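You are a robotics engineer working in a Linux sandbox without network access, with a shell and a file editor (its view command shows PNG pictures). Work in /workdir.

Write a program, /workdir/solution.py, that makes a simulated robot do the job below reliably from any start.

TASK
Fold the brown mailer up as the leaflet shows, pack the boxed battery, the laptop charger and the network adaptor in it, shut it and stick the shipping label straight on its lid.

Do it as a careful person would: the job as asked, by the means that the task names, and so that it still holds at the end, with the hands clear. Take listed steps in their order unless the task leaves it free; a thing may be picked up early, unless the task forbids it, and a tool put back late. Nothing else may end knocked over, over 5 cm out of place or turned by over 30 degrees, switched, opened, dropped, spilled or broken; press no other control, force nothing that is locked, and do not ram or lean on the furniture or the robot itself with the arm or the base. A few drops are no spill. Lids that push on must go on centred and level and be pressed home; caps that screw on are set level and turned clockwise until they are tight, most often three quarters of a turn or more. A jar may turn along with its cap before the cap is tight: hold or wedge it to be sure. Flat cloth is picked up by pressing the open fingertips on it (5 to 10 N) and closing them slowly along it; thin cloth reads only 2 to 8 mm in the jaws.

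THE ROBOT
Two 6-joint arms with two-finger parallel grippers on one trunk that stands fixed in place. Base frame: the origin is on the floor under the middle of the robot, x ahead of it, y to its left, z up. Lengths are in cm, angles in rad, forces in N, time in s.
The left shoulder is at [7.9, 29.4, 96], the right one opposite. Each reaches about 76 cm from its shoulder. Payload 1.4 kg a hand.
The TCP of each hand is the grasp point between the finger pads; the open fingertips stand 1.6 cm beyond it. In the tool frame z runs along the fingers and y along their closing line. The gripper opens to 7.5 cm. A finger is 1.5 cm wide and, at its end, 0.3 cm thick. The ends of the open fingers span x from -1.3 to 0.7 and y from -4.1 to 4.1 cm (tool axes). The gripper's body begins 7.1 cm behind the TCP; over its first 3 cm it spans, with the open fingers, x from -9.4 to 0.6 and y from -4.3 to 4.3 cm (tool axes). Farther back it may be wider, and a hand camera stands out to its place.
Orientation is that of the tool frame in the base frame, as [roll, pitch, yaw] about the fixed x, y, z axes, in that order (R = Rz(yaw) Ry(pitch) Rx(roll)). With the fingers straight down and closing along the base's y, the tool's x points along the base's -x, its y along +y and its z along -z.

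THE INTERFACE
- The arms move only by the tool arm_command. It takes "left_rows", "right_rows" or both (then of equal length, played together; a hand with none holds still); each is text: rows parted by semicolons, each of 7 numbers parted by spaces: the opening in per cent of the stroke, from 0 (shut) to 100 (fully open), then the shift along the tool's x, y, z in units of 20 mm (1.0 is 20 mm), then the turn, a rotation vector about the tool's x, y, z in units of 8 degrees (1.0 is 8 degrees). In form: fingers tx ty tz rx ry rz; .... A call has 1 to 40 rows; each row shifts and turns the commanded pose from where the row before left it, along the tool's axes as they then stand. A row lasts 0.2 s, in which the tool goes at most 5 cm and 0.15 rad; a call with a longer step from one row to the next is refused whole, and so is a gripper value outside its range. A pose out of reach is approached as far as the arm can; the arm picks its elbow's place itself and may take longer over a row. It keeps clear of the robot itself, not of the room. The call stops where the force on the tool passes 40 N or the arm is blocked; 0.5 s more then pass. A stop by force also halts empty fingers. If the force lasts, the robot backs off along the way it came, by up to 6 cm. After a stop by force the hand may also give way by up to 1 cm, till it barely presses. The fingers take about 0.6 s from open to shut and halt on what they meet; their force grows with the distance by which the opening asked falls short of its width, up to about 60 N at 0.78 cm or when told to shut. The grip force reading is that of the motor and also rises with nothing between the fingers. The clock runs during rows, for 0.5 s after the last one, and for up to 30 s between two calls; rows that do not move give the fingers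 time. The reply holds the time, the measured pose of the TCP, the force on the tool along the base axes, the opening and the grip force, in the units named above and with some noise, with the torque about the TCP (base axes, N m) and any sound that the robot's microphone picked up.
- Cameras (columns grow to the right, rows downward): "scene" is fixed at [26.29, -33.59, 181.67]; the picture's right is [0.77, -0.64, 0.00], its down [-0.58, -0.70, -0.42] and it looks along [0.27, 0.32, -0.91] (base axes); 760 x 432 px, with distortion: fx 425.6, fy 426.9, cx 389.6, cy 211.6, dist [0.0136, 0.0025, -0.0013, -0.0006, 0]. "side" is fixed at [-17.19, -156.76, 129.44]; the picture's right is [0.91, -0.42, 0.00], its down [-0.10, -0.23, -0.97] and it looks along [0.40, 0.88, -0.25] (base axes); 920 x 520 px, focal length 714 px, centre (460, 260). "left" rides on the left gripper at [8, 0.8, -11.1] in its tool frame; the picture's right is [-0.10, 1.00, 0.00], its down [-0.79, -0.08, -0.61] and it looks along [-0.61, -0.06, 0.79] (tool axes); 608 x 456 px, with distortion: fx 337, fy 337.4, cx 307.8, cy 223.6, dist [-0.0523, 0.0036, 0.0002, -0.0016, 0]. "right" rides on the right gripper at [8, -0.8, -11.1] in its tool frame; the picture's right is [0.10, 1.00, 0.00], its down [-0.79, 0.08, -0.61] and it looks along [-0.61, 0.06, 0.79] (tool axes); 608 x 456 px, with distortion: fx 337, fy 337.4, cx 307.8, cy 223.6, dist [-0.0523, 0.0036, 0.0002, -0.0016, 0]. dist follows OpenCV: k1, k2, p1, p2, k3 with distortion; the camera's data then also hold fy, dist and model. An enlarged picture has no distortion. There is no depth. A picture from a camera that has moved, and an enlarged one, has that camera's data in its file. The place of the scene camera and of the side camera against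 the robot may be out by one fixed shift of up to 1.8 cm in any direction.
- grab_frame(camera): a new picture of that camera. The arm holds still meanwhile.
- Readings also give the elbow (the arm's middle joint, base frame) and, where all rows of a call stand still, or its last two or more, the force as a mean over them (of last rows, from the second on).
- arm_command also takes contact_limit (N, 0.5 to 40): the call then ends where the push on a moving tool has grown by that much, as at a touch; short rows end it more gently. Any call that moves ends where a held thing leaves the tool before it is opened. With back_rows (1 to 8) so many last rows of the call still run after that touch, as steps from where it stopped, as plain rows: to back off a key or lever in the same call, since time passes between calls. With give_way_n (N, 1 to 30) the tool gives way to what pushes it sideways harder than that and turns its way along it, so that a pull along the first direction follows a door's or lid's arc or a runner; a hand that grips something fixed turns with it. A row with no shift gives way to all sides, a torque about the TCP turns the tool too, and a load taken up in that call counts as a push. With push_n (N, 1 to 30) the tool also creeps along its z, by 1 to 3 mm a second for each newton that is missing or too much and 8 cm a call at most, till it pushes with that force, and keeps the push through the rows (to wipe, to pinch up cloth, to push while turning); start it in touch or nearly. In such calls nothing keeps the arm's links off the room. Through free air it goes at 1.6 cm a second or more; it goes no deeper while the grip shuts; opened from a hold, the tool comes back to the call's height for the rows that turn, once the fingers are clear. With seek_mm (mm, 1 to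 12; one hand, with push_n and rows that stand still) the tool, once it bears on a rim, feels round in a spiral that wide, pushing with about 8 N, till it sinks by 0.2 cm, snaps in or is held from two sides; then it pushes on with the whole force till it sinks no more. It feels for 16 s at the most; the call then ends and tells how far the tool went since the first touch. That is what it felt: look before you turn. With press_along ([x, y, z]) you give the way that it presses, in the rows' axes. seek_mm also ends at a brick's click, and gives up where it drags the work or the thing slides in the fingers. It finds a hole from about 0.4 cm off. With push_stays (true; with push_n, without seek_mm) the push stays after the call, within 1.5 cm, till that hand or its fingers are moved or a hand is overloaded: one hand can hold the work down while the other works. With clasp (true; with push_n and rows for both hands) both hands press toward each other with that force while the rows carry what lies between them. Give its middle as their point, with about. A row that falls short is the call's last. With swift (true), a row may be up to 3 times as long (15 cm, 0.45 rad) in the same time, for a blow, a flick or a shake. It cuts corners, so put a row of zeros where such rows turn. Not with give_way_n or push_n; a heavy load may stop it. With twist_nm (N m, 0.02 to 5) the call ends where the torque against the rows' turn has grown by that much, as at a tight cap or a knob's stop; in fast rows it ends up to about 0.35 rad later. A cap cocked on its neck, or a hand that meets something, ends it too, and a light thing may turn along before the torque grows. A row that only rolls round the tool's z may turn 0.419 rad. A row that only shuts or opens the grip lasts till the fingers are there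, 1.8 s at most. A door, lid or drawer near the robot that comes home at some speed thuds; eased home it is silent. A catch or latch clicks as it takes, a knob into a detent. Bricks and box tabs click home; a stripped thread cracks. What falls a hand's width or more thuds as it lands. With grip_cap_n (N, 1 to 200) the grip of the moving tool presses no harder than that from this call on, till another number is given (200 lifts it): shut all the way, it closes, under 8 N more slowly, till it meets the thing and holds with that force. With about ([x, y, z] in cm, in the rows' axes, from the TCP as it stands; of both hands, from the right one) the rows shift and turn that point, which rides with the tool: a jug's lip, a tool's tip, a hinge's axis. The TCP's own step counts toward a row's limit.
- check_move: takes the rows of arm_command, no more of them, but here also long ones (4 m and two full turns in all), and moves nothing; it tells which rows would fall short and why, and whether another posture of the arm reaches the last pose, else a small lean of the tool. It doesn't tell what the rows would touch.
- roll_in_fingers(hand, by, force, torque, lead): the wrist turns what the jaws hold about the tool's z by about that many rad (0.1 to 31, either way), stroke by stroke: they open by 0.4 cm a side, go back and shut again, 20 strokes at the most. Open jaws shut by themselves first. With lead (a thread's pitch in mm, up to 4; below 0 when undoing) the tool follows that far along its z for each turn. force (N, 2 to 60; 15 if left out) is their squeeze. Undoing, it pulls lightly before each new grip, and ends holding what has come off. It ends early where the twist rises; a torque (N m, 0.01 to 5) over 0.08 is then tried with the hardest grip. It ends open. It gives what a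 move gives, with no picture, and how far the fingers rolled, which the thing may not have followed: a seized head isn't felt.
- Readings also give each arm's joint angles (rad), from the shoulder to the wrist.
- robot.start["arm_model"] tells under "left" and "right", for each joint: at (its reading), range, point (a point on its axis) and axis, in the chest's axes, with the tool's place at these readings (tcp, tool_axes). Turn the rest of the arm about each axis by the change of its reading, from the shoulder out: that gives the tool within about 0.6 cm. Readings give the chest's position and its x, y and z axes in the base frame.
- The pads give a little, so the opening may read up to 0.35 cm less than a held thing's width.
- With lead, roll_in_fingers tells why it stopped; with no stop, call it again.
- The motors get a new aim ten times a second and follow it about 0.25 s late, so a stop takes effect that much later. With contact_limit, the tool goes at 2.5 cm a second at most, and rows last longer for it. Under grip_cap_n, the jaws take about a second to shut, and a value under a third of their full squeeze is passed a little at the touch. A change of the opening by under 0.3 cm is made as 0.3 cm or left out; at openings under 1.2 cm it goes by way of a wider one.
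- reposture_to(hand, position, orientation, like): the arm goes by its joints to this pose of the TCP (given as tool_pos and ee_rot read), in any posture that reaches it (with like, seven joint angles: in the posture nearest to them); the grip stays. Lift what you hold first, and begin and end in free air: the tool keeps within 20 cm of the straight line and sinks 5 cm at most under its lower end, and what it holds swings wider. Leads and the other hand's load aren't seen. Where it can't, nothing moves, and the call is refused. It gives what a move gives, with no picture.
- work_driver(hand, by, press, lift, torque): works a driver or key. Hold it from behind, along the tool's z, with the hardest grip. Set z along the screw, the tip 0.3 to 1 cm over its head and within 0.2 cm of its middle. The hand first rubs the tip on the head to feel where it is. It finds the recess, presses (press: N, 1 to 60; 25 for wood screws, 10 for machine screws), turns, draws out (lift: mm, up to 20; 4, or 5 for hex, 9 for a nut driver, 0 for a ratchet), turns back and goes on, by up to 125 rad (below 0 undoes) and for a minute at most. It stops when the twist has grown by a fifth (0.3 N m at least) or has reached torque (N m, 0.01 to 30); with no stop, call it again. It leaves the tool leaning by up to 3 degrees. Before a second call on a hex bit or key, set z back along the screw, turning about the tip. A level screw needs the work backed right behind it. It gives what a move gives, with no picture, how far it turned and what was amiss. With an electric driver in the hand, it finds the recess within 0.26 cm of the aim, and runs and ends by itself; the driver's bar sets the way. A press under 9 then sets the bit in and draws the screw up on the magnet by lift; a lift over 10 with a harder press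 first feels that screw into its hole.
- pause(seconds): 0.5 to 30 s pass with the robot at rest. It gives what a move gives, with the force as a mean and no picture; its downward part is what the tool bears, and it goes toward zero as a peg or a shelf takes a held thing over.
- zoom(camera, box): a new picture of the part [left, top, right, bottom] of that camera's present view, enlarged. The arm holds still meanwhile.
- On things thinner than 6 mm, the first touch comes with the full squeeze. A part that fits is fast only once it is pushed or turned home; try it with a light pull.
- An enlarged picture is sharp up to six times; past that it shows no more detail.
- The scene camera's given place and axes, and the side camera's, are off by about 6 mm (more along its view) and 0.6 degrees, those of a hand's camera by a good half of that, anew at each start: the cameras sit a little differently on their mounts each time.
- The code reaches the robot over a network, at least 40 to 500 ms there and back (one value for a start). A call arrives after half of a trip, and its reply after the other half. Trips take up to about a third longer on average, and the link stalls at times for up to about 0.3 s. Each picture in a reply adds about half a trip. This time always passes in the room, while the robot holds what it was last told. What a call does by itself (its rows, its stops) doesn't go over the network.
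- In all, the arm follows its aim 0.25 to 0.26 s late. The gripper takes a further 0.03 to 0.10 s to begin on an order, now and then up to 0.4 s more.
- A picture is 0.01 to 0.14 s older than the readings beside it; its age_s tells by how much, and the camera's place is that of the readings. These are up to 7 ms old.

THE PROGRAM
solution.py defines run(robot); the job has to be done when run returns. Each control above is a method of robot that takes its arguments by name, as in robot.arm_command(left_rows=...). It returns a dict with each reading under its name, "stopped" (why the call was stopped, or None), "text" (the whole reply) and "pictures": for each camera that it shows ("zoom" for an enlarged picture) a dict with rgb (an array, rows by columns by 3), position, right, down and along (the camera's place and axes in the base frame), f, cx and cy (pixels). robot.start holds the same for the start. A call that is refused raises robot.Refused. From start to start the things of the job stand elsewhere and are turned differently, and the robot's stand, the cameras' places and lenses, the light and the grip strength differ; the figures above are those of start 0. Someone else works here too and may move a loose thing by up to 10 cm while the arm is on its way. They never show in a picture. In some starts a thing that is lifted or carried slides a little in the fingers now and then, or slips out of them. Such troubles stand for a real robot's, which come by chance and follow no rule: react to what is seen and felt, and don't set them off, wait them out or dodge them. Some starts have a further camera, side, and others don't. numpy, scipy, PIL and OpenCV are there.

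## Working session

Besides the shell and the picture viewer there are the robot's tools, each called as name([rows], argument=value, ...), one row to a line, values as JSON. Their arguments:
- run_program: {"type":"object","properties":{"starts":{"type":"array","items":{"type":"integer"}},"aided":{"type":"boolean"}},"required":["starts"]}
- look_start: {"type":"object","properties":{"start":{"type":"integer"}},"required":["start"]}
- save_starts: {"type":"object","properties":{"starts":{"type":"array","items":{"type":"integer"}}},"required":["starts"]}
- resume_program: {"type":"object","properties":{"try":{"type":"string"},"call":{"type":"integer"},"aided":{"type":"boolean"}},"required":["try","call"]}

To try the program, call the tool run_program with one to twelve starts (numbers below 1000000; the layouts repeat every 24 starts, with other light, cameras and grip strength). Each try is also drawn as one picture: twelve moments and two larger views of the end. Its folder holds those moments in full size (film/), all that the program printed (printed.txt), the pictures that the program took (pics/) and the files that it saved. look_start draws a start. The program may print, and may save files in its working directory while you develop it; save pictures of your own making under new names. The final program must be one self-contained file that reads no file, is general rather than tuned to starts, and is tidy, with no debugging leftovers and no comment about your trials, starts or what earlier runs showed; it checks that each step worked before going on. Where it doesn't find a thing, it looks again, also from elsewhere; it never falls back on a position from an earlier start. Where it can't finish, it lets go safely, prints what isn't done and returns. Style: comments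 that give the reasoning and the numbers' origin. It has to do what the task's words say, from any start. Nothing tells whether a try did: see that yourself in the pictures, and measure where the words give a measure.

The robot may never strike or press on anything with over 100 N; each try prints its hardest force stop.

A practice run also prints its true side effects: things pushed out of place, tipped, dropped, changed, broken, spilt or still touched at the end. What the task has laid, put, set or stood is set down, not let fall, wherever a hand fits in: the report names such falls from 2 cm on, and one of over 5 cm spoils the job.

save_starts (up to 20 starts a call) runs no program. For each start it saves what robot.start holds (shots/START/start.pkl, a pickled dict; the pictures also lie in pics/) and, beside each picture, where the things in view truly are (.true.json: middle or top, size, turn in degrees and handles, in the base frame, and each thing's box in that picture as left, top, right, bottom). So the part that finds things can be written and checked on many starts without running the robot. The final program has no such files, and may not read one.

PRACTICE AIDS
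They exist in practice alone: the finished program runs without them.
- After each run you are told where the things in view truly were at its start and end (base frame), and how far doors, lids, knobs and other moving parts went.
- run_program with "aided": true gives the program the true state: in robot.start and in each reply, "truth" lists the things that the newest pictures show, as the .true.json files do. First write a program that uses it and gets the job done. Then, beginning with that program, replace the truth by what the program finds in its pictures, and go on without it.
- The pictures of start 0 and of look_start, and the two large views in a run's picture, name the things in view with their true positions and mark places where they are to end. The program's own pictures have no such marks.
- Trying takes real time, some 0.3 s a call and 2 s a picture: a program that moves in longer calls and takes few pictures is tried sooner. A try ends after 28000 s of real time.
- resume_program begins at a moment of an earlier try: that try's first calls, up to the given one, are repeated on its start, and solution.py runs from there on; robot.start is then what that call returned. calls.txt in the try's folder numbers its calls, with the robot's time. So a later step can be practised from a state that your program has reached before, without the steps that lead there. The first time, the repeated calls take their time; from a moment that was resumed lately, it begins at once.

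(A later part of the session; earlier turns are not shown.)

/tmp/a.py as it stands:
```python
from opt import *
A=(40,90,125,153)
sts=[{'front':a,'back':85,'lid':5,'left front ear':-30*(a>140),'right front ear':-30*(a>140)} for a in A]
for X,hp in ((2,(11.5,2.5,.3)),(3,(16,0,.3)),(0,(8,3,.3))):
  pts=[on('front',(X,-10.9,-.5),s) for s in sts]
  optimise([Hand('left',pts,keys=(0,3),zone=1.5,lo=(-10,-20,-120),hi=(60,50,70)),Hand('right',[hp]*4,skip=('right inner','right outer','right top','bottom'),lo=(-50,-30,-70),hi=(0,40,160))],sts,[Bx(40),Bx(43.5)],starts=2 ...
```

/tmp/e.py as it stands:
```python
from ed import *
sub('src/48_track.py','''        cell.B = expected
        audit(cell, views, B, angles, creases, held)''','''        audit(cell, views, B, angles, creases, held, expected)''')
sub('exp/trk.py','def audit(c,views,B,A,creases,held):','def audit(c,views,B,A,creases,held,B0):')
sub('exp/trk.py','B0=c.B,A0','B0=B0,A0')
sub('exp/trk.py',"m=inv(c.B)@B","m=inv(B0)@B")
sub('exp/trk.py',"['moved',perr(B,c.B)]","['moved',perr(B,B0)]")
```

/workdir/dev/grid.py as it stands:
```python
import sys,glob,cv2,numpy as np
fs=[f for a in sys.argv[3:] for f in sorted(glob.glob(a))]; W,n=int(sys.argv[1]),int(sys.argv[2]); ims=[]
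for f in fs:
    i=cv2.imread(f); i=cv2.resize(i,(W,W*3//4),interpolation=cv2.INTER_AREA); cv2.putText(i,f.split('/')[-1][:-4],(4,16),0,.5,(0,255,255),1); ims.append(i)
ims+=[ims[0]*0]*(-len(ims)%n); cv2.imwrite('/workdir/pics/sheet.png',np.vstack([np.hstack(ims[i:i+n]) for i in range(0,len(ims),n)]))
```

```bash
cd /workdir; cat src/45_survey*; cat dev/brief.sh; cat exp/a.py; cat exp/dbg.py
```

```text
# ---------------------------------------------------------------------------
# Finding the things, and calibrating the cameras and arms on the flat blank
# ---------------------------------------------------------------------------
TABLE_MIDDLE = (50.0, 0.0)
ITEM_STUFF = {"battery": "battery", "charger": "dark", "adaptor": "white"}


def corners_of(parts):
    return np.vstack([apply(T, slab.corners) for slab, T in parts])


def blank_parts(x):
    return mailer_parts(flat_pose(*x, TABLE_Z), {})


def square_round(T, half):
    return T[:3, 3] + np.array([(-1, -1, 0), (1, -1, 0), (1, 1, 0), (-1, 1, 0)]) * half


def level(T):
    return np.array([T[0, 3], T[1, 3], yaw_of(T)])


def cover(view, parts):
    """Leave out of a picture what is explained already."""
    for slab, T in parts:
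        hull = cv2.convexHull(np.int32(np.clip(view.project(apply(T, slab.corners)), -4000, 4000)))
        for stuff in ("white", "battery", "dark"):
            cv2.fillConvexPoly(view.maps[stuff], hull, -1)
            cv2.polylines(view.maps[stuff], [hull], True, -1, math.ceil(view.scale(T[:3, 3])))


def patches(mask, least):
    """Row and column of each pixel in the patches that have so many pixels or more."""
    _, labels, stats, _ = cv2.connectedComponentsWithStats(np.uint8(mask))
    return np.argwhere(mask & (stats[:, cv2.CC_STAT_AREA] >= least)[labels])


def find_table(cell, view):
    blue = cv2.morphologyEx(np.uint8(view.plan("table", TABLE_Z, TABLE_MIDDLE, 75, 3) > 0), cv2.MORPH_OPEN, np.ones((5, 5)))
    points = patches(blue > 0, 1500) / 3 - 75 + TABLE_MIDDLE
    if not len(points):
        raise Trouble("the table is not in view")
    (x0, y0), (x1, y1) = np.percentile(points, (0.3, 99.7), axis=0)
    cell.table = (x0, x1, y0, y1)
    # The standing leaflet is the one large white patch; all that it hides counts as taken.
    x, y = np.mgrid[-150:151, -150:151] / 2 + np.reshape(TABLE_MIDDLE, (2, 1, 1))
    white = (view.plan("white", TABLE_Z, TABLE_MIDDLE, 75, 2) > 0) & (x > x0 + 15) & (x < x1) & (y > y0 + 3) & (y < y1 - 3)
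    white = cv2.morphologyEx(np.uint8(white), cv2.MORPH_CLOSE, np.ones((2, 2)))
    points = patches(white > 0, 700) / 2 - 75 + TABLE_MIDDLE
    cell.leaflet = []
    if len(points):
        hull = cv2.convexHull(np.float32(points))
        outline = next(o for o in (cv2.approxPolyDP(hull, e, True) for e in (0.7, 1.5, 3, 9)) if len(o) <= 12)
        cell.leaflet = [(Slab(outline[:, 0], 30), pose(p=UP * (TABLE_Z + 15)))]


def find_blank(view):
    pattern = [("card", [slab.outline for slab in SLABS.values()])]
    x, _ = search(view, pattern, TABLE_Z, TABLE_MIDDLE, 40, np.radians(np.arange(0, 360, 4)), 1.5)
    x, _ = fit_outline([view], blank_parts, "card", x, (2, 2, 0.1), (2.5, 1.2, 0.6))
    return flat_pose(*x, TABLE_Z) if view.agreement(blank_parts(x), "card", 0.6)[0] > 70 else None


def find_label(view, centre=TABLE_MIDDLE, half=55):
    """The white square that juts out from the dark feeder."""
    beside = [np.array([(s * 4.2, -1), (s * 6, -1), (s * 6, 10.4), (s * 4.2, 10.4)]) for s in (1, -1)]
    behind = np.array([(-6, 4.2), (6, 4.2), (6, 10.4), (-6, 10.4)])
    x, score = search(view, [("white", [LABEL.outline]), ("dark", beside + [behind])], LABEL_Z, centre, half,
                      np.radians(np.arange(0, 360, 6)), 2)

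    def model(y):
        return [(LABEL, flat_pose(*y, LABEL_Z))]

    x, _ = fit_outline([view], model, "white", x, (1, 1, 0.1), (0.9, 0.5, 0.4))
    return flat_pose(*x, LABEL_Z) if score > 0.3 and view.agreement(model(x), "white", 0.35)[0] > 18 else None


def find_item(view, name, centre=TABLE_MIDDLE, half=55, z=TABLE_Z):
    stuff, slab = ITEM_STUFF[name], ITEM_SLABS[name]
    x, score = search(view, [(stuff, [slab.outline])], z + ITEM_SIZES[name][2] * 0.7, centre, half,
                      np.radians(np.arange(0, 180, 6)), 3)

    def model(y):
        return item_parts(name, flat_pose(*y, z))

    x, _ = fit_outline([view], model, "thing", x, (1, 1, 0.15), (1.5, 1.0, 0.6, 0.5))
    good, share = view.agreement(model(x), "thing", 0.4)
    return flat_pose(*x, z) if score > 0.45 and share > 0.45 and good > len(slab.rim) * 0.4 else None


def refit_item(views, name, T):
    """An item's pose from pictures that may show only a part of it; T itself if they show too little."""
    def model(x):
        return item_parts(name, T @ pose(rot([0, x[3], x[4]]), x[:3]))

    x, _ = fit_outline(views, model, "thing", np.zeros(5), (1.2, 0.6, 0.3, 0.04, 0.05), (2.0, 1.2, 0.8, 0.5, 0.3))
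    seen = sum(view.agreement(model(x), "thing", 0.25)[0] for view in views)
    return T @ flat_pose(x[0], x[1], x[4]) if seen > 8 else T


def mask_known(cell, view):
    """Leave out all that could be taken for an item."""
    x0, x1, y0, y1 = cell.table
    top = view.project([(x0, y0, TABLE_Z), (x1, y0, TABLE_Z), (x1, y1, TABLE_Z), (x0, y1, TABLE_Z)])
    off_table = cv2.fillConvexPoly(np.ones_like(view.clear), np.int32(top), 0) > 0
    for stuff in ITEM_STUFF.values():
        view.maps[stuff][off_table] = -1
    cover(view, [(Slab(slab.outline, 0.1), pose(p=UP * TABLE_Z)) for slab, _ in cell.leaflet] + feeder_parts(cell.label))
    cover(view, [part for name, T in cell.items.items() for part in item_parts(name, T)])
    cover(view, [(block(19, 9.5, 2), cell.B @ pose(p=UP * 3))] if cell.packed else [])


def survey(cell, view, names):
    """Note where a picture of the table shows the named items."""
    mask_known(cell, view)
    for name in names:
        # A half hidden battery would pass for the adaptor.
        if name not in cell.items and (name != "adaptor" or "battery" in [*cell.items, *cell.packed]):
            T = find_item(view, name)
            if T is not None:
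                cell.items[name] = T
                cover(view, item_parts(name, T))


def look_for(cell, found, examine):
    """Go over the table, as a whole and by halves, moving the arms about until they hide nothing."""
    for y in (36, 18, 50, 27):
        for side in sorted(SIDES, key=lambda s: -abs(cell.arms.aim[s][1, 3])):
            cell.go(side, home_pose(side, y), speed=25)
        for middle in (None, 30, -30):
            examine(cell.look_down(middle and square_round(pose(p=(48, middle, TABLE_Z)), 30)))
            if found():
                return


def look_round(cell):
    def missing():
        return ["blank"] * (cell.B is None) + ["label"] * (cell.label is None) + [n for n in ITEM_SIZES if n not in cell.items]

    def examine(view):
        if cell.B is None and view.whole:
            find_table(cell, view)
            cell.B = find_blank(view)
        if cell.label is None:
            cell.label = find_label(view)
        if cell.label is not None:
            survey(cell, view, ITEM_SIZES)

    cell.B, cell.items, cell.label = None, {}, None
    look_for(cell, lambda: not missing(), examine)
    if missing():
        raise Trouble("not found: " + ", ".join(missing()))


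def calibration_poses(cell, side, count):
    """Hand poses that look at the blank from near by and differ in every joint as much as they can."""
    gap, found, rng = cell.clearance(side, 0), [], cell.rng
    for _ in range(4000):
        turn = rng.uniform(-2.2, 2.2)
        R = frame([rng.uniform(-0.7, 1.0), rng.uniform(-1.0, 1.0), -1], [-math.cos(turn), -math.sin(turn), 0])
        sight = R @ unit([-0.45, 0, 0.89])  # the middle of what the fingers leave free of the picture
        target = apply(cell.B, (rng.uniform(-8, 8), rng.uniform(0, 12), 0))
        T = pose(R, target - sight * rng.uniform(26, 40) - R @ (8, 0, -11.1))
        q, room = solve_arm(side, T)
        if sight[2] < -0.65 and room > 0.2 and gap(q) > 6:
            found.append(q)
        if len(found) == 120:
            break
    if len(found) < count:
        raise Trouble("the %s hand can't look at the blank" % side)
    chosen = [found[0]]
    while len(chosen) < count:
        chosen.append(found[cdist(found, chosen).min(1).argmax()])
    tour = [solve_arm(side, cell.arms.aim[side])[0]]
    while chosen:
        tour.append(chosen.pop(cdist([tour[-1]], chosen, "chebyshev").argmin()))
    return [chain(side, q)[-1] for q in tour[1:]]


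def sight_blank(view, B):
    """The blank's outline in a picture whose camera may be several degrees off; None if it doesn't show well."""
    def model(x):
        return mailer_parts(shifted(about(view.T[:3, 3], x[:3]), x[3:]) @ B, {})

    x, _ = fit_outline([view], model, "card", np.zeros(6), [rad(4)] * 3 + [1.5] * 3, (5, 4, 3, 2, 1, 0.5, 0.3))
    good, share = view.agreement(model(x), "card")
    return view.sightings(model(x), "card", 0.25) if good > 45 and share > 0.4 else None


def calibrate(cell):
    """The blank is a large flat target of known shape that all three cameras see. Fitting every picture of it
    at once ties both arms and the scene camera to each other and to the table top."""
    def from_above():
        view = cell.look_down(corners_of(mailer_parts(cell.B, {})))
        return "scene", view, sight_blank(view, cell.B)

    shots = [from_above()]
    for side in SIDES:
        for T in calibration_poses(cell, side, 8):
            cell.go(side, T, 0, margin=4, speed=25)
            view = cell.look_from(side)
            shots.append((side, view, sight_blank(view, cell.B)))
        cell.go_home(side)
    shots.append(from_above())
    shots = [shot for shot in shots if shot[2] is not None]
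    taken = [shot[0] for shot in shots]
    if taken.count("scene") < 2 or min(map(taken.count, SIDES)) < 5:
        raise Trouble("the blank did not show well enough to calibrate")

    def residuals(x):
        parts, cal = blank_parts(x[:3]), {"left": Calibration("left", x[9:26]), "right": Calibration("right", x[26:])}
        return np.concatenate([view.misfit(seen, parts, cell.overhead_pose(view.given, x[3:9]) if camera == "scene"
                                           else cal[camera].camera_pose(view.reading, view.given))
                               for camera, view, seen in shots])

    x = prior = np.concatenate([level(cell.B), np.zeros(40)])
    sigma = np.concatenate([(5, 5, 0.2), [rad(0.5)] * 3, [0.9] * 3, Calibration.SPREAD, Calibration.SPREAD])
    for scale in (3, 0.5, 0.15, 0.08):
        x, _ = adjust(residuals, x, prior, sigma, scale, 2)
    # If someone has moved the blank meanwhile, no one place of it fits all the pictures.
    errors = np.split(abs(residuals(x)), np.cumsum([len(seen[0]) for _, _, seen in shots])[:-1])
    if max(map(np.median, errors)) > 0.25:
        raise Trouble("the pictures of the blank don't agree")
    cell.B, cell.overhead_error = flat_pose(*x[:3], TABLE_Z), x[3:9]
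    cell.arms.calibrate("left", Calibration("left", x[9:26]))
    cell.arms.calibrate("right", Calibration("right", x[26:]))

#!/bin/bash
cd /workdir; n=$(ls runs | tail -1 | cut -d_ -f1)
for d in runs/${1:-$n}_start${2:-*}; do echo "#### $d"; grep -E 'slip|again|FAIL|STOP|PRINT|ERR|moved|tilt|packed|^  label|lift|^== (close|label)|Error|File' $d/log.txt | cut -c1-${W:-150}; done
def d_ready(c):
    get_ready(c)
    if TR:
        DEV['G']=c.B@inv(true_box())
        log('  edge %.1f'%c.table[0],*['%s %s;'%(n[0],perr(T,true_pose_of(n),180)) for n,T in c.items.items()],perr(c.label,true_pose_of('label')))
def d_pack(c):
    pack_all(c)
    if TR: log('  packed',*map(item_in_box,ITEM_SIZES))
def d_label(c):
    try: stick_label(c)
    finally:
        t=TR.get('shipping label')
        if t: log('  label',apply(inv(true_box())@DEV['G'],t['centre']),'%.1f'%(t['yaw']-TR['brown mailer']['yaw']),t['tilt'],np.array(t['foot_top_z'])-74)
def run(robot):
    steps_run(robot,[('ready',d_ready),('walls',fold_walls),('ears',fold_in_ears),('ends',fold_ends),('pack',d_pack),('close',close_up),('label',d_label)],dict(peek=0))
import pickle,base64,builtins,time,traceback,zlib
np.set_printoptions(precision=1,suppress=True,linewidth=220)
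def log(*a):
    with open('log.txt','a') as f: builtins.print(*a,file=f)
def print(*a): builtins.print(*a); log('PRINT',*a)
RESUME={}
TR={}; TRN={}
NAMES={'battery':'boxed battery','charger':'laptop charger','adaptor':'network adaptor','label':'shipping label'}
LONG={n:{'front':'front wall','back':'back wall','flap':'tuck flap'}.get(n,n.replace('outer','outer wall').replace('inner','inner wall').replace(' top',' wall top').replace('wing','lid wing')) for n in CREASES}
class Counting:
    def __init__(s,robot): s._r=robot; s.n=0; s.start=robot.start; s.Refused=robot.Refused; s.pics=0; s.note(robot.start)
    def note(s,r):
        for t in r.get('truth',()):
            n=t['name'].replace('brown mailer ',''); TR[n]=t; TRN[n]=s.n
    def __getattr__(s,name):
        f=getattr(s._r,name)
        def g(**k):
            r=f(**k); s.n+=1; s.note(r); s.pics+=name in('zoom','grab_frame'); s.last=r
            m=re.search('heard[^\n]*',r['text'])
            if m: log('   ',s.n,m.group(0)[:40])
            if r.get('stopped') and 'left the tool' not in r['stopped']: log('   STOP',s.n,r['stopped'][:110])
            m=re.search('[^\n]*short[^\n]*',r['text'])
            if m: log('   SHORT',s.n,m.group(0)[:160])
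            return r
        return g
DEV={'G':np.eye(4)}
def true_pose_of(n,z=74.):
    t=TR[NAMES.get(n,n)]; return DEV['G']@flat_pose(*t['centre'][:2],rad(t['yaw']),z)
def true_box(): return true_pose_of('brown mailer')
def true_angles():
    A={n:TR[LONG[n]]['now'] for n in CREASES if LONG[n] in TR}; Bt=inv(DEV['G'])@true_box()
    for w,sg in (('front',-1),('back',1)):
        best=TRN.get(LONG[w],-1)
        for sd,k in (('left',-1),('right',1)):
            n='%s %s ear'%(sd,w)
            if TRN.get(n,-1)>best and TRN[n]==TRN['brown mailer']:
                best=TRN[n]; a=np.array(TR[n]['axis'])@Bt[:3,:3]*(-k)*sg; A[w]=math.degrees(math.atan2(a[2],a[1]*sg))
        if w=='back' and TRN.get('lid',-1)>best and TRN['lid']==TRN['brown mailer']:
            p=apply(inv(Bt),TR['lid']['pivot']); A[w]=math.degrees(math.atan2(p[2]-.15,p[1]-4.9))
    return A
def perr(T,U,m=360):
    d=inv(U)@T; return '%.1f %.1f %.1f'%(d[0,3],d[1,3],(math.degrees(yaw_of(d))+m/2)%m-m/2)
def pp(T): return '%.1f %.1f %.0f'%(T[0,3],T[1,3],math.degrees(yaw_of(T)))
def short(n): return ''.join(w[0] for w in n.split())+('l' if n=='flap' else '')
def angs(A): return ' '.join('%s%.0f'%(short(n),v) for n,v in A.items() if abs(v)>2)
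def felt(arms,side):
    q=solve_arm(side,arms.reading(side))[0]; tq=(solve_arm(side,arms.cmd[side])[0]-q)*STIFFNESS; w=1/np.array([.3,.3,.3,.07,.07,.07])
    return np.linalg.lstsq(jacobian(side,q)[:3].T*w[:,None],tq*w,rcond=None)[0]
def say(hand,tag='',tip=TIP):
    c,side=hand.cell,hand.side; a=c.arms; Rb=c.B[:3,:3]*((1,1,1) if side=='right' else (-1,1,1)); A=true_angles() if TR else {}
    if TR and DEV.get('peek',0): c.robot.grab_frame(camera='scene'); A=true_angles()
    log('   ',tag,side[0],apply(hand.at,tip),'lag',hand.lag(tip),'F',(felt(a,side)@Rb).round(),'w%.2f'%a.width(side),*(['|',perr(true_box(),c.B),TR['brown mailer']['tilt'] or '',angs(A)] if TR and DEV.get('peek',0) else []))
def note(*a): log('  ',*a)
def signature(r): return (round(r['clock'],1),)+tuple(np.round(r['left_tool_pos'],1))
def save_state(c,done):
    d={k:v for k,v in c.__dict__.items() if k not in('robot','arms','overhead','rng')}; a={k:v for k,v in c.arms.__dict__.items() if k not in('robot','reply')}
    a['cal']={s:k.x for s,k in a['cal'].items()}; d['leaflet']=[(s.outline,T) for s,T in c.leaflet]
    o={k:getattr(c.overhead,k) for k in('T','f','c','size')}
    pickle.dump(dict(cell=d,arms=a,over=o,done=done,n=c.robot.n,TR=TR,TRN=TRN,DEV=DEV,pos=c.arms.reply['left_tool_pos']+c.arms.reply['right_tool_pos']),open('state_%s.pkl'%done,'wb'))
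def steps_run(robot,steps,dev={}):
    robot=Counting(robot); first=0; names=[n for n,_ in steps]
    pos=np.array(robot.start.get('left_tool_pos',[0]*3)+robot.start.get('right_tool_pos',[0]*3))
    sts=[pickle.loads(zlib.decompress(base64.b64decode(b))) for b in RESUME.values()] if robot.start.get('clock',1)>0.5 else []
    if sts:
        st=min(sts,key=lambda s:np.abs(pos-s['pos']).sum()); c=Cell.__new__(Cell); c.__dict__.update(st['cell']); c.robot=robot; [c.__dict__.setdefault(k,v) for k,v in dict(needs=[],packed=[],locked=[],pinched="front",pinching=None,holding=None).items()]; c.rng=np.random.default_rng(0)
        c.leaflet=[(Slab(o,30),T) for o,T in c.leaflet]; c.overhead=View.__new__(View); c.overhead.__dict__.update(st['over'])
        a=c.arms=Arms.__new__(Arms); a.__dict__.update(st['arms']); a.astray=set(); a.robot=robot; a.reply=robot.start; a.cal={s:Calibration(s,x) for s,x in a.cal.items()}
        robot.n=st['n']; TR.update(st['TR']); TRN.update(st['TRN']); DEV.update(st['DEV']); first=names.index(st['done'])+1
    else: c=Cell(robot)
    DEV['t0']=time.process_time(); DEV.update(dev)
    for n,f in steps[first:]:
        try: f(c)
        except Exception as e:
            log('FAIL',n,repr(e) if isinstance(e,Trouble) else traceback.format_exc()[-700:]); break
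        c.arms.wait(.5); save_state(c,n)
        log('==',n,'n%d t%.0f p%d cpu%.0f'%(robot.n,c.arms.reply['clock'],robot.pics,time.process_time()-DEV['t0']),pp(c.B),'')
    return c
def d_cal_old(c):
    look_round(c); e=calibrate(c); log('  cal max',round(max(np.median(x) for x in e),2),len(e))
    if TR:
        DEV['G']=c.B@inv(true_box()); log('  gauge',perr(c.B,inv(DEV['G'])@c.B))
    v=c.look_down(); find_table(c,v); L=find_label(c.look_down(square_round(c.label,14)),c.label[:2,3],5); c.label=c.label if L is None else L
    for n in ITEM_SIZES: locate(c,n)
    if TR: log('  edge %.1f'%c.table[0],*['%s %s;'%(n[0],perr(T,true_pose_of(n),180)) for n,T in c.items.items()],perr(c.label,true_pose_of('label')))
```

```bash
cd /workdir; cut -c1-170 runs/131_start8/log.txt | head -60; echo; cut -c1-170 runs/131_start6/log.txt | tail -42
```

```text
  edge 19.7 b -0.3 -0.1 -0.4; a -0.4 -0.2 -4.4; c 0.7 0.2 0.4; -0.0 -0.1 0.0
== ready n62 t107 p23 cpu6 30.4 3.6 -106 
   place 30.4 3.6 -106 -> 39.0 0.0 -82 1.0
   aside charger 36.5 40.2 98
   pick charger 1 est -0.2 0.1 0.3 true -0.3 0.1 0.8
    grip charger l [37.6 -4.6  0.8] lag [-0.1 -0.1 -0.1] F [ 0.  0. -1.] w4.38
   place 30.4 3.6 -106 -> 39.0 0.0 -82 1.0
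   slide 13 13 1.5
    down l [12.9 12.5 -0.1] lag [-0.   0.1  0.2] F [ 0.  0. -5.] w0.00
    down r [12.9 12.8 -0. ] lag [ 0.  -0.3  0.1] F [-0. -1. -6.] w0.00
    slid l [13.4 14.1 -0.1] lag [-0.5 -1.6  0.2] F [-0.  1. -2.] w0.00
    slid r [13.2 12.3 -0.1] lag [-0.3  0.3  0.2] F [-1.  5. -4.] w0.00
  see 91 moved -2.5 -0.7 -4.7 
   place 37.9 2.4 -87 -> 37.9 2.4 -87 1.0
    edge r [ 4.4 -9.9  0.5] lag [-0.5 -0.6 -0. ] F [-1.  6. -2.] w3.45
    a21 r [ 3.1 -5.   7.3] lag [ 0.9 -4.3 -0.9] F [ 0. -1.  2.] w3.40
   slip
    edge r [ 4.2 -9.8  0.4] lag [-0.3 -0.7  0. ] F [-0.  5. -1.] w3.45
    a21 r [ 4.3 -8.4  6. ] lag [-0.3 -0.9  0.3] F [-0.  9.  1.] w3.48
    a45 r [ 3.3 -0.4 12.1] lag [ 0.6 -5.1  0. ] F [-0. -0. -0.] w3.40
   slip
    edge r [ 4.2 -9.7  0.4] lag [-0.2 -0.8  0. ] F [-0.  5. -1.] w3.45
    a21 r [ 4.2 -8.2  6.2] lag [-0.3 -1.1  0.2] F [-0.  9.  0.] w3.48
    a45 r [ 4.1 -3.8 11.8] lag [-0.2 -1.6  0.3] F [-0.  5. -2.] w3.45
   SHORT 112 right hand out of reach, approached as far as the arm can: row 5 (row 5: the arm would meet the robot's body; short by 0.8 cm and 0.105 rad)
    under r [  5.3 -11.    2.5] lag [-0.3  0.4 -2. ] F [ -9.  25. -34.] w0.00
    apex r [ 6.7 -6.6  5.3] lag [-1.7  1.2  0.5] F [ -8.  22. -29.] w0.00
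  see 138 f-11/0 b1
   place 38.4 2.2 -85 -> 38.4 2.2 -85 0.9
    edge r [ 4.1 -9.9  0.5] lag [-0.1 -0.6 -0.1] F [-0.  6. -2.] w3.45
    a21 r [ 4.  -8.3  6.5] lag [-0.1 -1.  -0.2] F [-1.  6. -0.] w3.45
    a45 r [ 3.9 -4.4 11.7] lag [-0.  -1.1  0.3] F [-0.  4. -1.] w3.45
   SHORT 148 right hand out of reach, approached as far as the arm can: row 5 (row 5: the arm would meet the robot's body; short by 0.6 cm and 0.07 rad)
    under r [  5.4 -11.1   2.5] lag [-0.4  0.5 -2. ] F [ -9.  27. -36.] w0.00
    apex r [ 7.1 -7.4  4.8] lag [-2.1  2.   0.9] F [ -8.  24. -32.] w0.00
  see 174 f-11/0 b1
   place 38.8 2.2 -83 -> 38.8 2.2 -83 0.4
    edge r [ 4.1 -9.9  0.7] lag [-0.2 -0.6 -0.2] F [-0.  6. -3.] w3.45
    a21 r [ 4.1 -8.3  6.5] lag [-0.1 -1.  -0.1] F [-0.  5.  0.] w3.45
    a45 r [ 3.9 -4.1 11.5] lag [ 0.  -1.4  0.6] F [-0.  4. -0.] w3.45
   SHORT 184 right hand out of reach, approached as far as the arm can: row 5 (row 5: the arm would meet the robot's body; short by 0.3 cm and 0.035 rad)
    under r [  5.1 -11.1   2.9] lag [-0.1  0.5 -2.4] F [ -9.  29. -38.] w0.00
    apex r [ 7.8 -8.4  4.3] lag [-2.8  3.   1.4] F [ -8.  26. -37.] w0.00
  see 210 f-11/0 b2
   place 38.8 2.1 -83 -> 38.8 2.1 -83 0.6
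    edge r [ 4.3 -9.9  0.4] lag [-0.4 -0.6  0. ] F [-0.  5. -1.] w3.45
    a21 r [ 4.3 -8.3  6.5] lag [-0.3 -1.  -0.1] F [-1.  5.  0.] w3.45
    a45 r [ 4.1 -4.1 11.6] lag [-0.1 -1.3  0.5] F [-0.  4. -0.] w3.42
   SHORT 220 right hand out of reach, approached as far as the arm can: row 5 (row 5: the arm would meet the robot's body; short by 0.5 cm and 0.052 rad)
    under r [  5.3 -11.4   2.4] lag [-0.3  0.8 -1.9] F [ -9.  29. -39.] w0.00
    apex r [ 8.1 -8.4  4. ] lag [-3.1  3.   1.7] F [ -7.  24. -36.] w0.00
  see 246 f-11/2 b2
FAIL walls Trouble('could not raise the front wall')

    grip adaptor r [32.7  4.   0.5] lag [0.1 0.2 0.2] F [-0.  0. -1.] w2.54
   place 43.7 8.6 -87 -> 43.5 0.0 -96 2.9
   slide 10 10 5.2
    down l [12.8 13.   0.2] lag [ 0.1 -0.4 -0.1] F [ 0.  0. -6.] w0.00
    down r [12.6 12.9  0.2] lag [ 0.3 -0.4 -0.1] F [-0.  1. -6.] w0.00
    slid l [12.3 12.5  0.4] lag [ 0.6  0.1 -0.3] F [-3.  2. -5.] w0.00
    slid r [12.3 13.1  0.2] lag [ 0.6 -0.6 -0.1] F [ 5. -1. -3.] w0.00
  see 90 moved -2.4 -0.7 -1.1 
   aside battery 59.3 37.9 14
   again the battery is not where it was
  see 101 
   aside charger 43.1 39.3 41
   pick charger 1 est 0.3 0.0 0.3 true 0.4 -0.2 -1.2
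    grip charger l [37.1 -4.8  0.8] lag [ 0.2  0.2 -0.1] F [ 0.  0. -2.] w4.40
   aside battery 59.4 37.9 15
   pick battery 1 est -1.0 0.1 0.1 true -1.8 -0.3 -0.9
    grip battery l [38.  12.5  0.8] lag [-0.   0.1 -0.1] F [ 0.  0. -1.] w5.59
    edge r [  4.4 -10.1  -0.2] lag [-0.4 -0.4  0.6] F [-0.  5.  1.] w3.46
    a21 r [ 4.5 -8.9  6. ] lag [-0.6 -0.4  0.3] F [-1.  6.  1.] w3.46
    a45 r [ 4.3 -4.5 11.6] lag [-0.4 -0.9  0.5] F [-1.  5. -1.] w3.43
    under r [  5.  -11.3   0.3] lag [-0.   0.7  0.2] F [-0.  3. -2.] w0.00
    apex r [ 5.  -5.4  5.7] lag [-0.  -0.   0.1] F [-0.  4.  0.] w0.00
  see 164 f44 b12
    apex r [ 9.1 12.4 17.5] lag [-0.4  0.1  0.7] F [-1. -1.  1.] w0.00
  see 181 b18 l5
    apex r [ 4.1 -1.6  3.9] lag [-1.1  1.5  0.5] F [ -2.  -7. -12.] w0.00
  see 197 b85 l4 fl-1 lbe-15 rbe-10
    apex r [-3.2 -0.   3.8] lag [-0.8 -0.4  0.4] F [-0.  7. -9.] w0.00
  see 212 f83
== walls n215 t474 p48 cpu21 42.6 2.9 -97 
    apex l [ 7.6 -3.3  2. ] lag [0.5 0.9 0.1] F [-0. -1.  0.] w0.00
  see 233 lfe90
  see 246 f83
    apex l [9.7 4.6 2.6] lag [-1.7 -2.2 -0.5] F [-6.  0. -1.] w0.00
  see 264 moved 0.5 -0.1 5.9 lbe31/19
    apex l [9.6 5.4 3.1] lag [-1.5 -3.  -1. ] F [-6. -0. -1.] w0.00
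  see 278 lbe31/20
    apex l [9.3 5.6 3.3] lag [-1.2 -3.2 -1.2] F [-4. -1. -0.] w0.00
  see 292 lbe30/20
    apex l [9.2 5.7 3.5] lag [-1.1 -3.3 -1.4] F [-5.  0. -1.] w0.00
  see 306 lbe31/20
FAIL ears Trouble('could not fold in the left back ear')
```

```bash
cd /workdir; cat src/48_track*; cat src/65_pack*; ls runs/131_start6 | head -30
```

```text
# ---------------------------------------------------------------------------
# Seeing where the mailer lies and how far its creases are folded
# ---------------------------------------------------------------------------
TRAVEL = {"front": (0, 100), "back": (0, 100), "lid": (-40, 92), "flap": (-10, 110), "ear": (-25, 115),
          "outer": (0, 90), "inner": (0, 92), "wing": (-10, 110)}
# Where a hand's camera looks from, in the mailer's frame: along its length, and into it from the front.
EYES = ((40, -6, 26), (18, -19, 36))


def covered(views, parts):
    """The cardboard that the parts cover in some pictures, less all else that they cover (cm2)."""
    return sum(np.vdot(view.shadow(parts), view.maps["brown"] * view.clear) / view.scale(parts[0][1][:3, 3]) ** 2
               for view in views)


def likeness(views, B, angles):
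    parts = mailer_parts(B, angles)
    return covered(views, parts) + sum(view.edge_support(parts) for view in views)


def fit_mailer(views, B, angles, free, reaches):
    """Refine a state that is nearly right. Any crease may have given a little, the free ones a lot."""
    def state(x):
        return flat_pose(*x[:3], TABLE_Z), dict(zip(CREASES, x[3:]))

    x = np.concatenate([level(B), [angles[name] for name in CREASES]])
    sigma = [1, 1, 0.08] + [6 if name in free else 1.0 for name in CREASES]
    return state(fit_outline(views, lambda x: mailer_parts(*state(x)), "brown", x, sigma, reaches)[0])


def seek_mailer(view, B, angles):
    """The mailer's rough pose from the scene camera, even if it has been pushed or turned a good way.
    From so far off a shift on the table is a plain shift in the picture."""
    shrink, middle, best = view.scale(B[:3, 3]) / 1.5, apply(B, (0, 3, 0)), (-np.inf, B)

    def small(image):
        return cv2.resize(image, None, fx=1 / shrink, fy=1 / shrink, interpolation=cv2.INTER_AREA)

    brown = np.pad(small(view.maps["brown"] * view.clear), 24)
    for turn in np.radians(np.arange(-48, 49, 4)):
        turned = about(middle, UP * turn) @ B
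        _, top, _, corner = cv2.minMaxLoc(cv2.matchTemplate(brown, small(view.shadow(mailer_parts(turned, angles))), cv2.TM_CCORR))
        ray = view.rays(view.project(middle)[None] + (np.array(corner) - 24) * shrink)[0]
        step = view.T[:3, 3] + ray * (middle[2] - view.T[2, 3]) / ray[2] - middle
        best = max(best, (top, shifted(turned, step)), key=lambda option: option[0])
    return best[1]


def place_mailer(views, B, angles, held):
    """The mailer's pose; the first picture is the scene camera's. Only a loose mailer can have gone far."""
    near = fit_mailer(views, B, angles, (), (2.5, 1.2, 0.6))[0]
    if held:
        return near
    far = fit_mailer(views, seek_mailer(views[0], B, angles), angles, (), (2.5, 1.2, 0.6))[0]
    # A panel that isn't folded as expected would also fit a little better elsewhere.
    return far if likeness(views, far, angles) > likeness(views, near, angles) + 25 * len(views) else near


def scan_creases(views, B, expected, creases):
    """Try the creases over their whole travel. One that doesn't show stays as it was expected."""
    def settings(name, step):
        # The top of an end wall is so narrow that its two creases count as one.
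        low, high = TRAVEL[name.split()[-1]]
        return [dict.fromkeys([name, name.replace("inner", "top")], a) for a in np.arange(low, high + 1.0, step)]

    def worth(angles):
        return likeness(views, B, angles) - 0.25 * sum(min(abs(angles[name] - expected[name]), 30) for name in creases)

    def one_by_one(angles):
        for name in creases:
            angles = max([angles] + [{**angles, **setting} for setting in settings(name, 5)], key=worth)
        return angles

    options = [one_by_one(expected)]
    for a, b in (("back", "lid"), ("lid", "flap"), ("left outer", "left inner"), ("right outer", "right inner")):
        if a in creases and b in creases:
            grid = [{**options[0], **first, **second} for first in settings(a, 10) for second in settings(b, 10)]
            grid.sort(key=lambda angles: -covered(views, mailer_parts(B, angles)))
            options.append(one_by_one(max(grid[:15], key=worth)))
    return max(options, key=worth)


def track(views, B, angles, creases, held):
    B = place_mailer(views, B, angles, held)
    B = fit_mailer(views, B, angles, creases, (1.2, 0.6))[0]
    angles = scan_creases(views, B, angles, [name for name in CREASES if name in creases and "top" not in name])
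    return fit_mailer(views, B, angles, creases, (1.0, 0.5, 0.4))


def watch(cell, side, eye):
    """A hand's picture of the mailer from about this place, or None if the arm can't get there."""
    gap, best = cell.clearance(side, 0), (1.5, None)
    eye, target = apply(cell.B, np.multiply([eye, (3, 2, 7)], (1 if side == "right" else -1, 1, 1)))
    for roll in np.radians(np.arange(0, 360, 20)):
        # What the fingers leave free of the picture lies 24 degrees off their direction.
        R = frame(target - eye, UP) @ rot(UP * roll) @ rot(Y * rad(24))
        T = pose(R, eye - R @ (8, 0, -11.1))
        q, room = solve_arm(side, T)
        worth = min(15 * room, gap(q) - 2, 4) + 0.3 * abs(math.cos(roll))
        if room > 0.1 and worth > best[0]:
            best = (worth, T)
    if best[1] is not None:
        cell.go(side, best[1], 0, margin=3, speed=25)
        return cell.look_from(side)


def views_of_load(cell, side, eye):
    """Pictures of what one hand holds over the mailer, from above and from the other hand.
    Each is put right by the mailer in it, so no error of a camera or an arm is left between the two."""
    views = [cell.look_down(square_round(cell.B @ pose(p=UP * 8), 17)), watch(cell, OTHER[side], eye)]
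    cell.go_home(OTHER[side])
    views = [view for view in views if view is not None]
    for view in views:
        view.T = cell.B @ inv(fit_mailer([view], cell.B, cell.angles, (), (1.2, 0.6, 0.4))[0]) @ view.T
    return views


def inspect(cell, creases, again=True):
    """Bring the mailer's place up to date, and the angles of some creases."""
    free = [side for side in SIDES if not cell.arms.push[side].any() and side not in (cell.pinching, cell.holding)]
    held, expected = len(free) < 2, cell.B
    try:
        for side in free:
            cell.go_home(side)
        views = [cell.look_down(square_round(cell.B @ pose(p=(0, 5, 4)), 29))]
        # The hands go round the mailer where it truly is.
        cell.B = place_mailer(views, expected, cell.angles, held)
        for side in free if creases else ():
            views += [watch(cell, side, eye) for eye in EYES[:3 - len(free)]]
            cell.go_home(side)
        views = [view for view in views if view is not None]
        B, angles = track(views, expected, cell.angles, creases, held)
        audit(cell, views, B, angles, creases, held, expected)
        if sum(view.agreement(mailer_parts(B, angles), "brown", 0.5)[0] for view in views) < 25:
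            raise Trouble("the mailer does not look as it should")
        cell.B, cell.angles = B, angles
    except Trouble as trouble:
        if not again:
            raise
        # With both hands off it, the mailer is seen better and from more sides.
        note("again look", trouble)
        cell.back_off()
        inspect(cell, creases or ["back", "lid"], False)


# ---------------------------------------------------------------------------
# Packing
# ---------------------------------------------------------------------------
LID_BACK = Fold("lid", "lid", (7, 20.2, 0.55), {0: (-46, 52, 63)}, -24, UPRIGHT)
# Where each item is let go in the mailer's frame (x, y, z, turn): the battery fills the bottom, and the charger
# and the adaptor lie side by side on it. Beside the battery the fingers touch the walls before it is quite down.
BERTHS = {"battery": (0, 0, 0.8, 0), "charger": (-2.6, 0.2, 2.1, 0), "adaptor": (5.3, 0.4, 2.1, 90)}


def lean_lid_back(cell, hand, count):
    pinch(hand.other)
    first = LID_BACK.pose(cell.angles["lid"] + 15)
    hand.go(shifted(first, (5, -5, 2)), 0)
    hand.move([first])
    hand.move(LID_BACK.sweep((cell.angles["lid"] + 15, 0), (cell.angles["lid"], 0), (-30, 1), (-48 - 8 * count, 1.2)), 8)
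    cell.arms.wait(3)
    say(hand, "apex")
    hand.move(LID_BACK.sweep((-48, 1), (-5, 0)), 12)
    cell.angles["lid"] = -20
    hand.leave((5, -6, 2))


def open_wide(cell):
    """The upright lid would be in the way of a hand that reaches into the box."""
    hand = Hand(cell, "right")
    make_room(cell, [("left", on_front_wall(88)), ("right", LID_BACK.pose(-48)), ("right", LID_BACK.pose(15))]
              + [(side, tool((0, 0, 2), (-15, 0, 90))) for side in SIDES], "left")
    until(cell, "open the lid", lambda: cell.angles["back"] + cell.angles["lid"] < 79,
          lambda n: lean_lid_back(cell, hand, n), lambda: inspect(cell, ["back", "lid"]))
    unpinch(cell)
    cell.needs = []


def berth(cell, name, turn=0):
    x, y, z, yaw = BERTHS[name]
    return cell.B @ flat_pose(x, y, rad(yaw + turn), z)


def put_in(cell, name):
    arms, best = cell.arms, (-9, None)
    for (worth, side, G), turn in itertools.product(pick_options(cell, name, cell.items[name]), (0, 180)):
        goal = berth(cell, name, turn)
        # Inside the box the fingers have no room to spare, so the pose is rated from higher up.
        rate = cell.rater(side, ITEM_SIZES[name][1] / STROKE, [name])
        margin = min(rate([shifted(goal @ G, UP * 3), shifted(goal @ G, UP * 9)]) + 1, 15 * solve_arm(side, goal @ G)[1])
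        if margin > 1.1 and min(margin, 2) + worth > best[0]:
            best = (min(margin, 2) + worth, side, G, goal)
    if best[1] is None:
        box = Floor(cell, [(block(46, 36, 1), cell.B)])
        return put_aside(cell, name, box, box)
    _, side, G, goal = best
    pick_up(cell, name, side, G)
    # The lid leans back, so the way in is straight down from just above the walls.
    up = UP * (9.8 - BERTHS[name][2])
    cell.go(side, shifted(goal @ G, up), margin=1.5, speed=14, load=as_load(name, G))
    push = arms.settle(side, carrying=True) * (1, 1, 0)
    # The lid's wings come down on the battery unless it lies within 0.8 cm of the middle.
    views = views_of_load(cell, side, (12, -20, 30))
    held = refit_item(views, name, arms.at(side) @ inv(G))
    audit_item(cell, "load", views, name, arms.at(side) @ inv(G), held)
    T = goal @ inv(held) @ arms.at(side)
    arms.move(side, [(shifted(T, up), push)] * 2 + [(shifted(T, UP * 3), push)], 4, carrying=True)
    push = arms.settle(side, carrying=True) * (1, 1, 0) if arms.lag(side)[2] > -1.2 else push
    arms.move(side, [(T, push)] * 2, 4, carrying=True)
    say(Hand(cell, side), "down")
    if arms.lag(side)[2] < -1.2 or arms.width(side) < 1:
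        arms.move(side, [shifted(T, up)], 5, carrying=True)
        raise Trouble("the %s did not go in" % name)
    let_go(cell, side, (ITEM_SIZES[name][1] + (0.35 if name == "battery" else 0.6)) / STROKE)
    cell.packed.append(name)
    cell.go_home(side)


def pack(cell, name):
    def attempt(count):
        locate(cell, name)
        put_in(cell, name)

    until(cell, "pack the " + name, lambda: name in cell.packed, attempt, lambda: inspect(cell, []), 8)
calls.txt
film
film.png
ins_0090.pkl
ins_0101.pkl
ins_0164.pkl
ins_0181.pkl
ins_0197.pkl
ins_0212.pkl
ins_0233.pkl
ins_0246.pkl
ins_0264.pkl
ins_0278.pkl
ins_0292.pkl
ins_0306.pkl
log.txt
pick_0067.pkl
pick_0109.pkl
pick_0124.pkl
pics
printed.txt
solution.py
state_ready.pkl
state_walls.pkl
```

```bash
cd /workdir; ls runs/131_start6/pics | tail -22; sed -n 246,266p runs/131_start6/calls.txt | cut -c1-200; cat dev/x.sh; cat exp/trk.py
```

```text
304_left.json
304_left.png
307_left.json
307_left.png
316_zoom.json
316_zoom.png
319_left.json
319_left.png
322_left.json
322_left.png
331_zoom.json
331_zoom.png
334_left.json
334_left.png
337_left.json
337_left.png
346_zoom.json
346_zoom.png
349_left.json
349_left.png
352_left.json
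352_left.png
246 553.0 s arm_command
247 560.4 s arm_command
248 562.1 s arm_command
249 563.9 s arm_command
250 565.6 s arm_command
251 570.0 s arm_command
252 578.1 s arm_command
253 581.8 s pause
254 585.4 s arm_command
255 586.9 s arm_command
256 590.7 s arm_command
257 590.9 s zoom
258 595.0 s arm_command
259 596.2 s pause
260 596.4 s grab_frame
261 599.5 s arm_command
262 600.8 s pause
263 600.9 s grab_frame
264 604.0 s arm_command
265 608.9 s arm_command
266 615.5 s arm_command
#!/bin/bash
cd /workdir; python3 - <<P
open('/tmp/l4.py','w').write('open_text=%r\n'%open('/tmp/trial.py').read())
P
e=$1; shift; python3 build.py exp/dbg.py exp/trk.py exp/a.py exp/$e.py /tmp/l4.py "$@"
def dump(v):
    p=dict(v.pic); p['rgb']=cv2.imencode('.jpg',p['rgb'],[cv2.IMWRITE_JPEG_QUALITY,97,cv2.IMWRITE_JPEG_SAMPLING_FACTOR,cv2.IMWRITE_JPEG_SAMPLING_FACTOR_444])[1]
    return dict(cam='scene' if hasattr(v,'whole') else 'hand',pic=p,T=v.T,clear=np.packbits(v.clear>0))
_vi=View.__init__
def _init(s,p): _vi(s,p); s.pic=p
View.__init__=_init
def save(c,tag,**k): pickle.dump(k,open('%s_%04d.pkl'%(tag,c.robot.n),'wb'))
def audit(c,views,B,A,creases,held,B0):
    Bt,At=(true_box(),true_angles()) if TR else (B,A); age={n:c.robot.n-TRN.get(LONG[n],0) for n in CREASES}
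    save(c,'ins',views=[dump(v) for v in views],B0=B0,A0=dict(c.angles),creases=list(creases),B=Bt,A=At,age=age,pinching=c.pinching,held=held,packed=list(c.packed))
    ok=lambda n:n in At and (age[n]<14 or n in('front','back'))
    e=inv(Bt)@B; m=inv(B0)@B
    log('  see',c.robot.n,*(['moved',perr(B,B0)] if np.linalg.norm(m[:2,3])>1.2 or abs(yaw_of(m))>.06 else []),*(['ERR',perr(B,Bt)] if np.linalg.norm(e[:2,3])>.65 or abs(yaw_of(e))>.03 else []),*(['tilt',TR['brown mailer']['tilt']] if TR and TR['brown mailer']['tilt']>1 else []),
        ' '.join('%s%.0f'%(short(n),A[n])+('/%.0f'%At[n] if ok(n) and abs(At[n]-A[n])>5 else '') for n in CREASES if n in creases or ok(n) and abs(At[n]-A[n])>16))
def item_true(name):
    t=TR[NAMES[name]]; return DEV['G']@flat_pose(*t['centre'][:2],rad(t['yaw']),t['centre'][2]-ITEM_SIZES[name][2]/2)
def item_in_box(name):
    t=TR[NAMES[name]]; return '%s %s y%.0f t%.0f'%(name[0],apply(inv(true_box())@DEV['G'],t['centre']),(t['yaw']-TR['brown mailer']['yaw']+90)%180-90,t['tilt'])
def audit_item(c,tag,views,name,N,E):
    T=item_true(name) if TR else E
    if TR and tag=='load': T=c.B@inv(true_box())@T
    save(c,tag,views=[dump(v) for v in views],name=name,N=N,T=T,B=c.B,A=dict(c.angles))
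    log('  ',tag,name,len(views),'est',perr(E,N),'true',perr(T,N,180))
def audit_label(c,views,L,G,x,ag):
    t=TR.get('shipping label'); save(c,'label',views=[dump(v) for v in views],L=L,G=G,t=t,gauge=DEV['G'],B=c.B,A=dict(c.angles),Bt=true_box() if TR else c.B)
    log('  held',x*(1,1,1,57.3,57.3,57.3),[int(a[0]) for a in ag],*([apply(inv(L)@c.B@inv(true_box())@DEV['G'],t['centre']),'yaw %.1f'%(t['yaw']-TR['brown mailer']['yaw']-math.degrees(yaw_of(inv(c.B)@L))),t['tilt']] if t else []))
```

```bash
cd /workdir; ls runs/131_start6/pics/*.png | awk -F/ '{print $NF}' | tr '\n' ' ' | tail -c 500; echo; python3 dev/grid.py 600 3 runs/131_start6/pics/301_zoom.png runs/131_start6/pics/304_left.png runs/131_start6/pics/307_left.png runs/131_start6/pics/346_zoom.png runs/131_start6/pics/349_left.png runs/131_start6/pics/352_left.png
```

```text
_zoom.png 125_zoom.png 128_left.png 134_left.png 145_zoom.png 148_left.png 151_left.png 162_zoom.png 190_zoom.png 193_right.png 196_right.png 209_zoom.png 212_right.png 215_right.png 227_zoom.png 230_right.png 233_right.png 243_zoom.png 247_right.png 250_right.png 267_zoom.png 270_left.png 273_left.png 280_zoom.png 283_left.png 287_right.png 301_zoom.png 304_left.png 307_left.png 316_zoom.png 319_left.png 322_left.png 331_zoom.png 334_left.png 337_left.png 346_zoom.png 349_left.png 352_left.png 
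```

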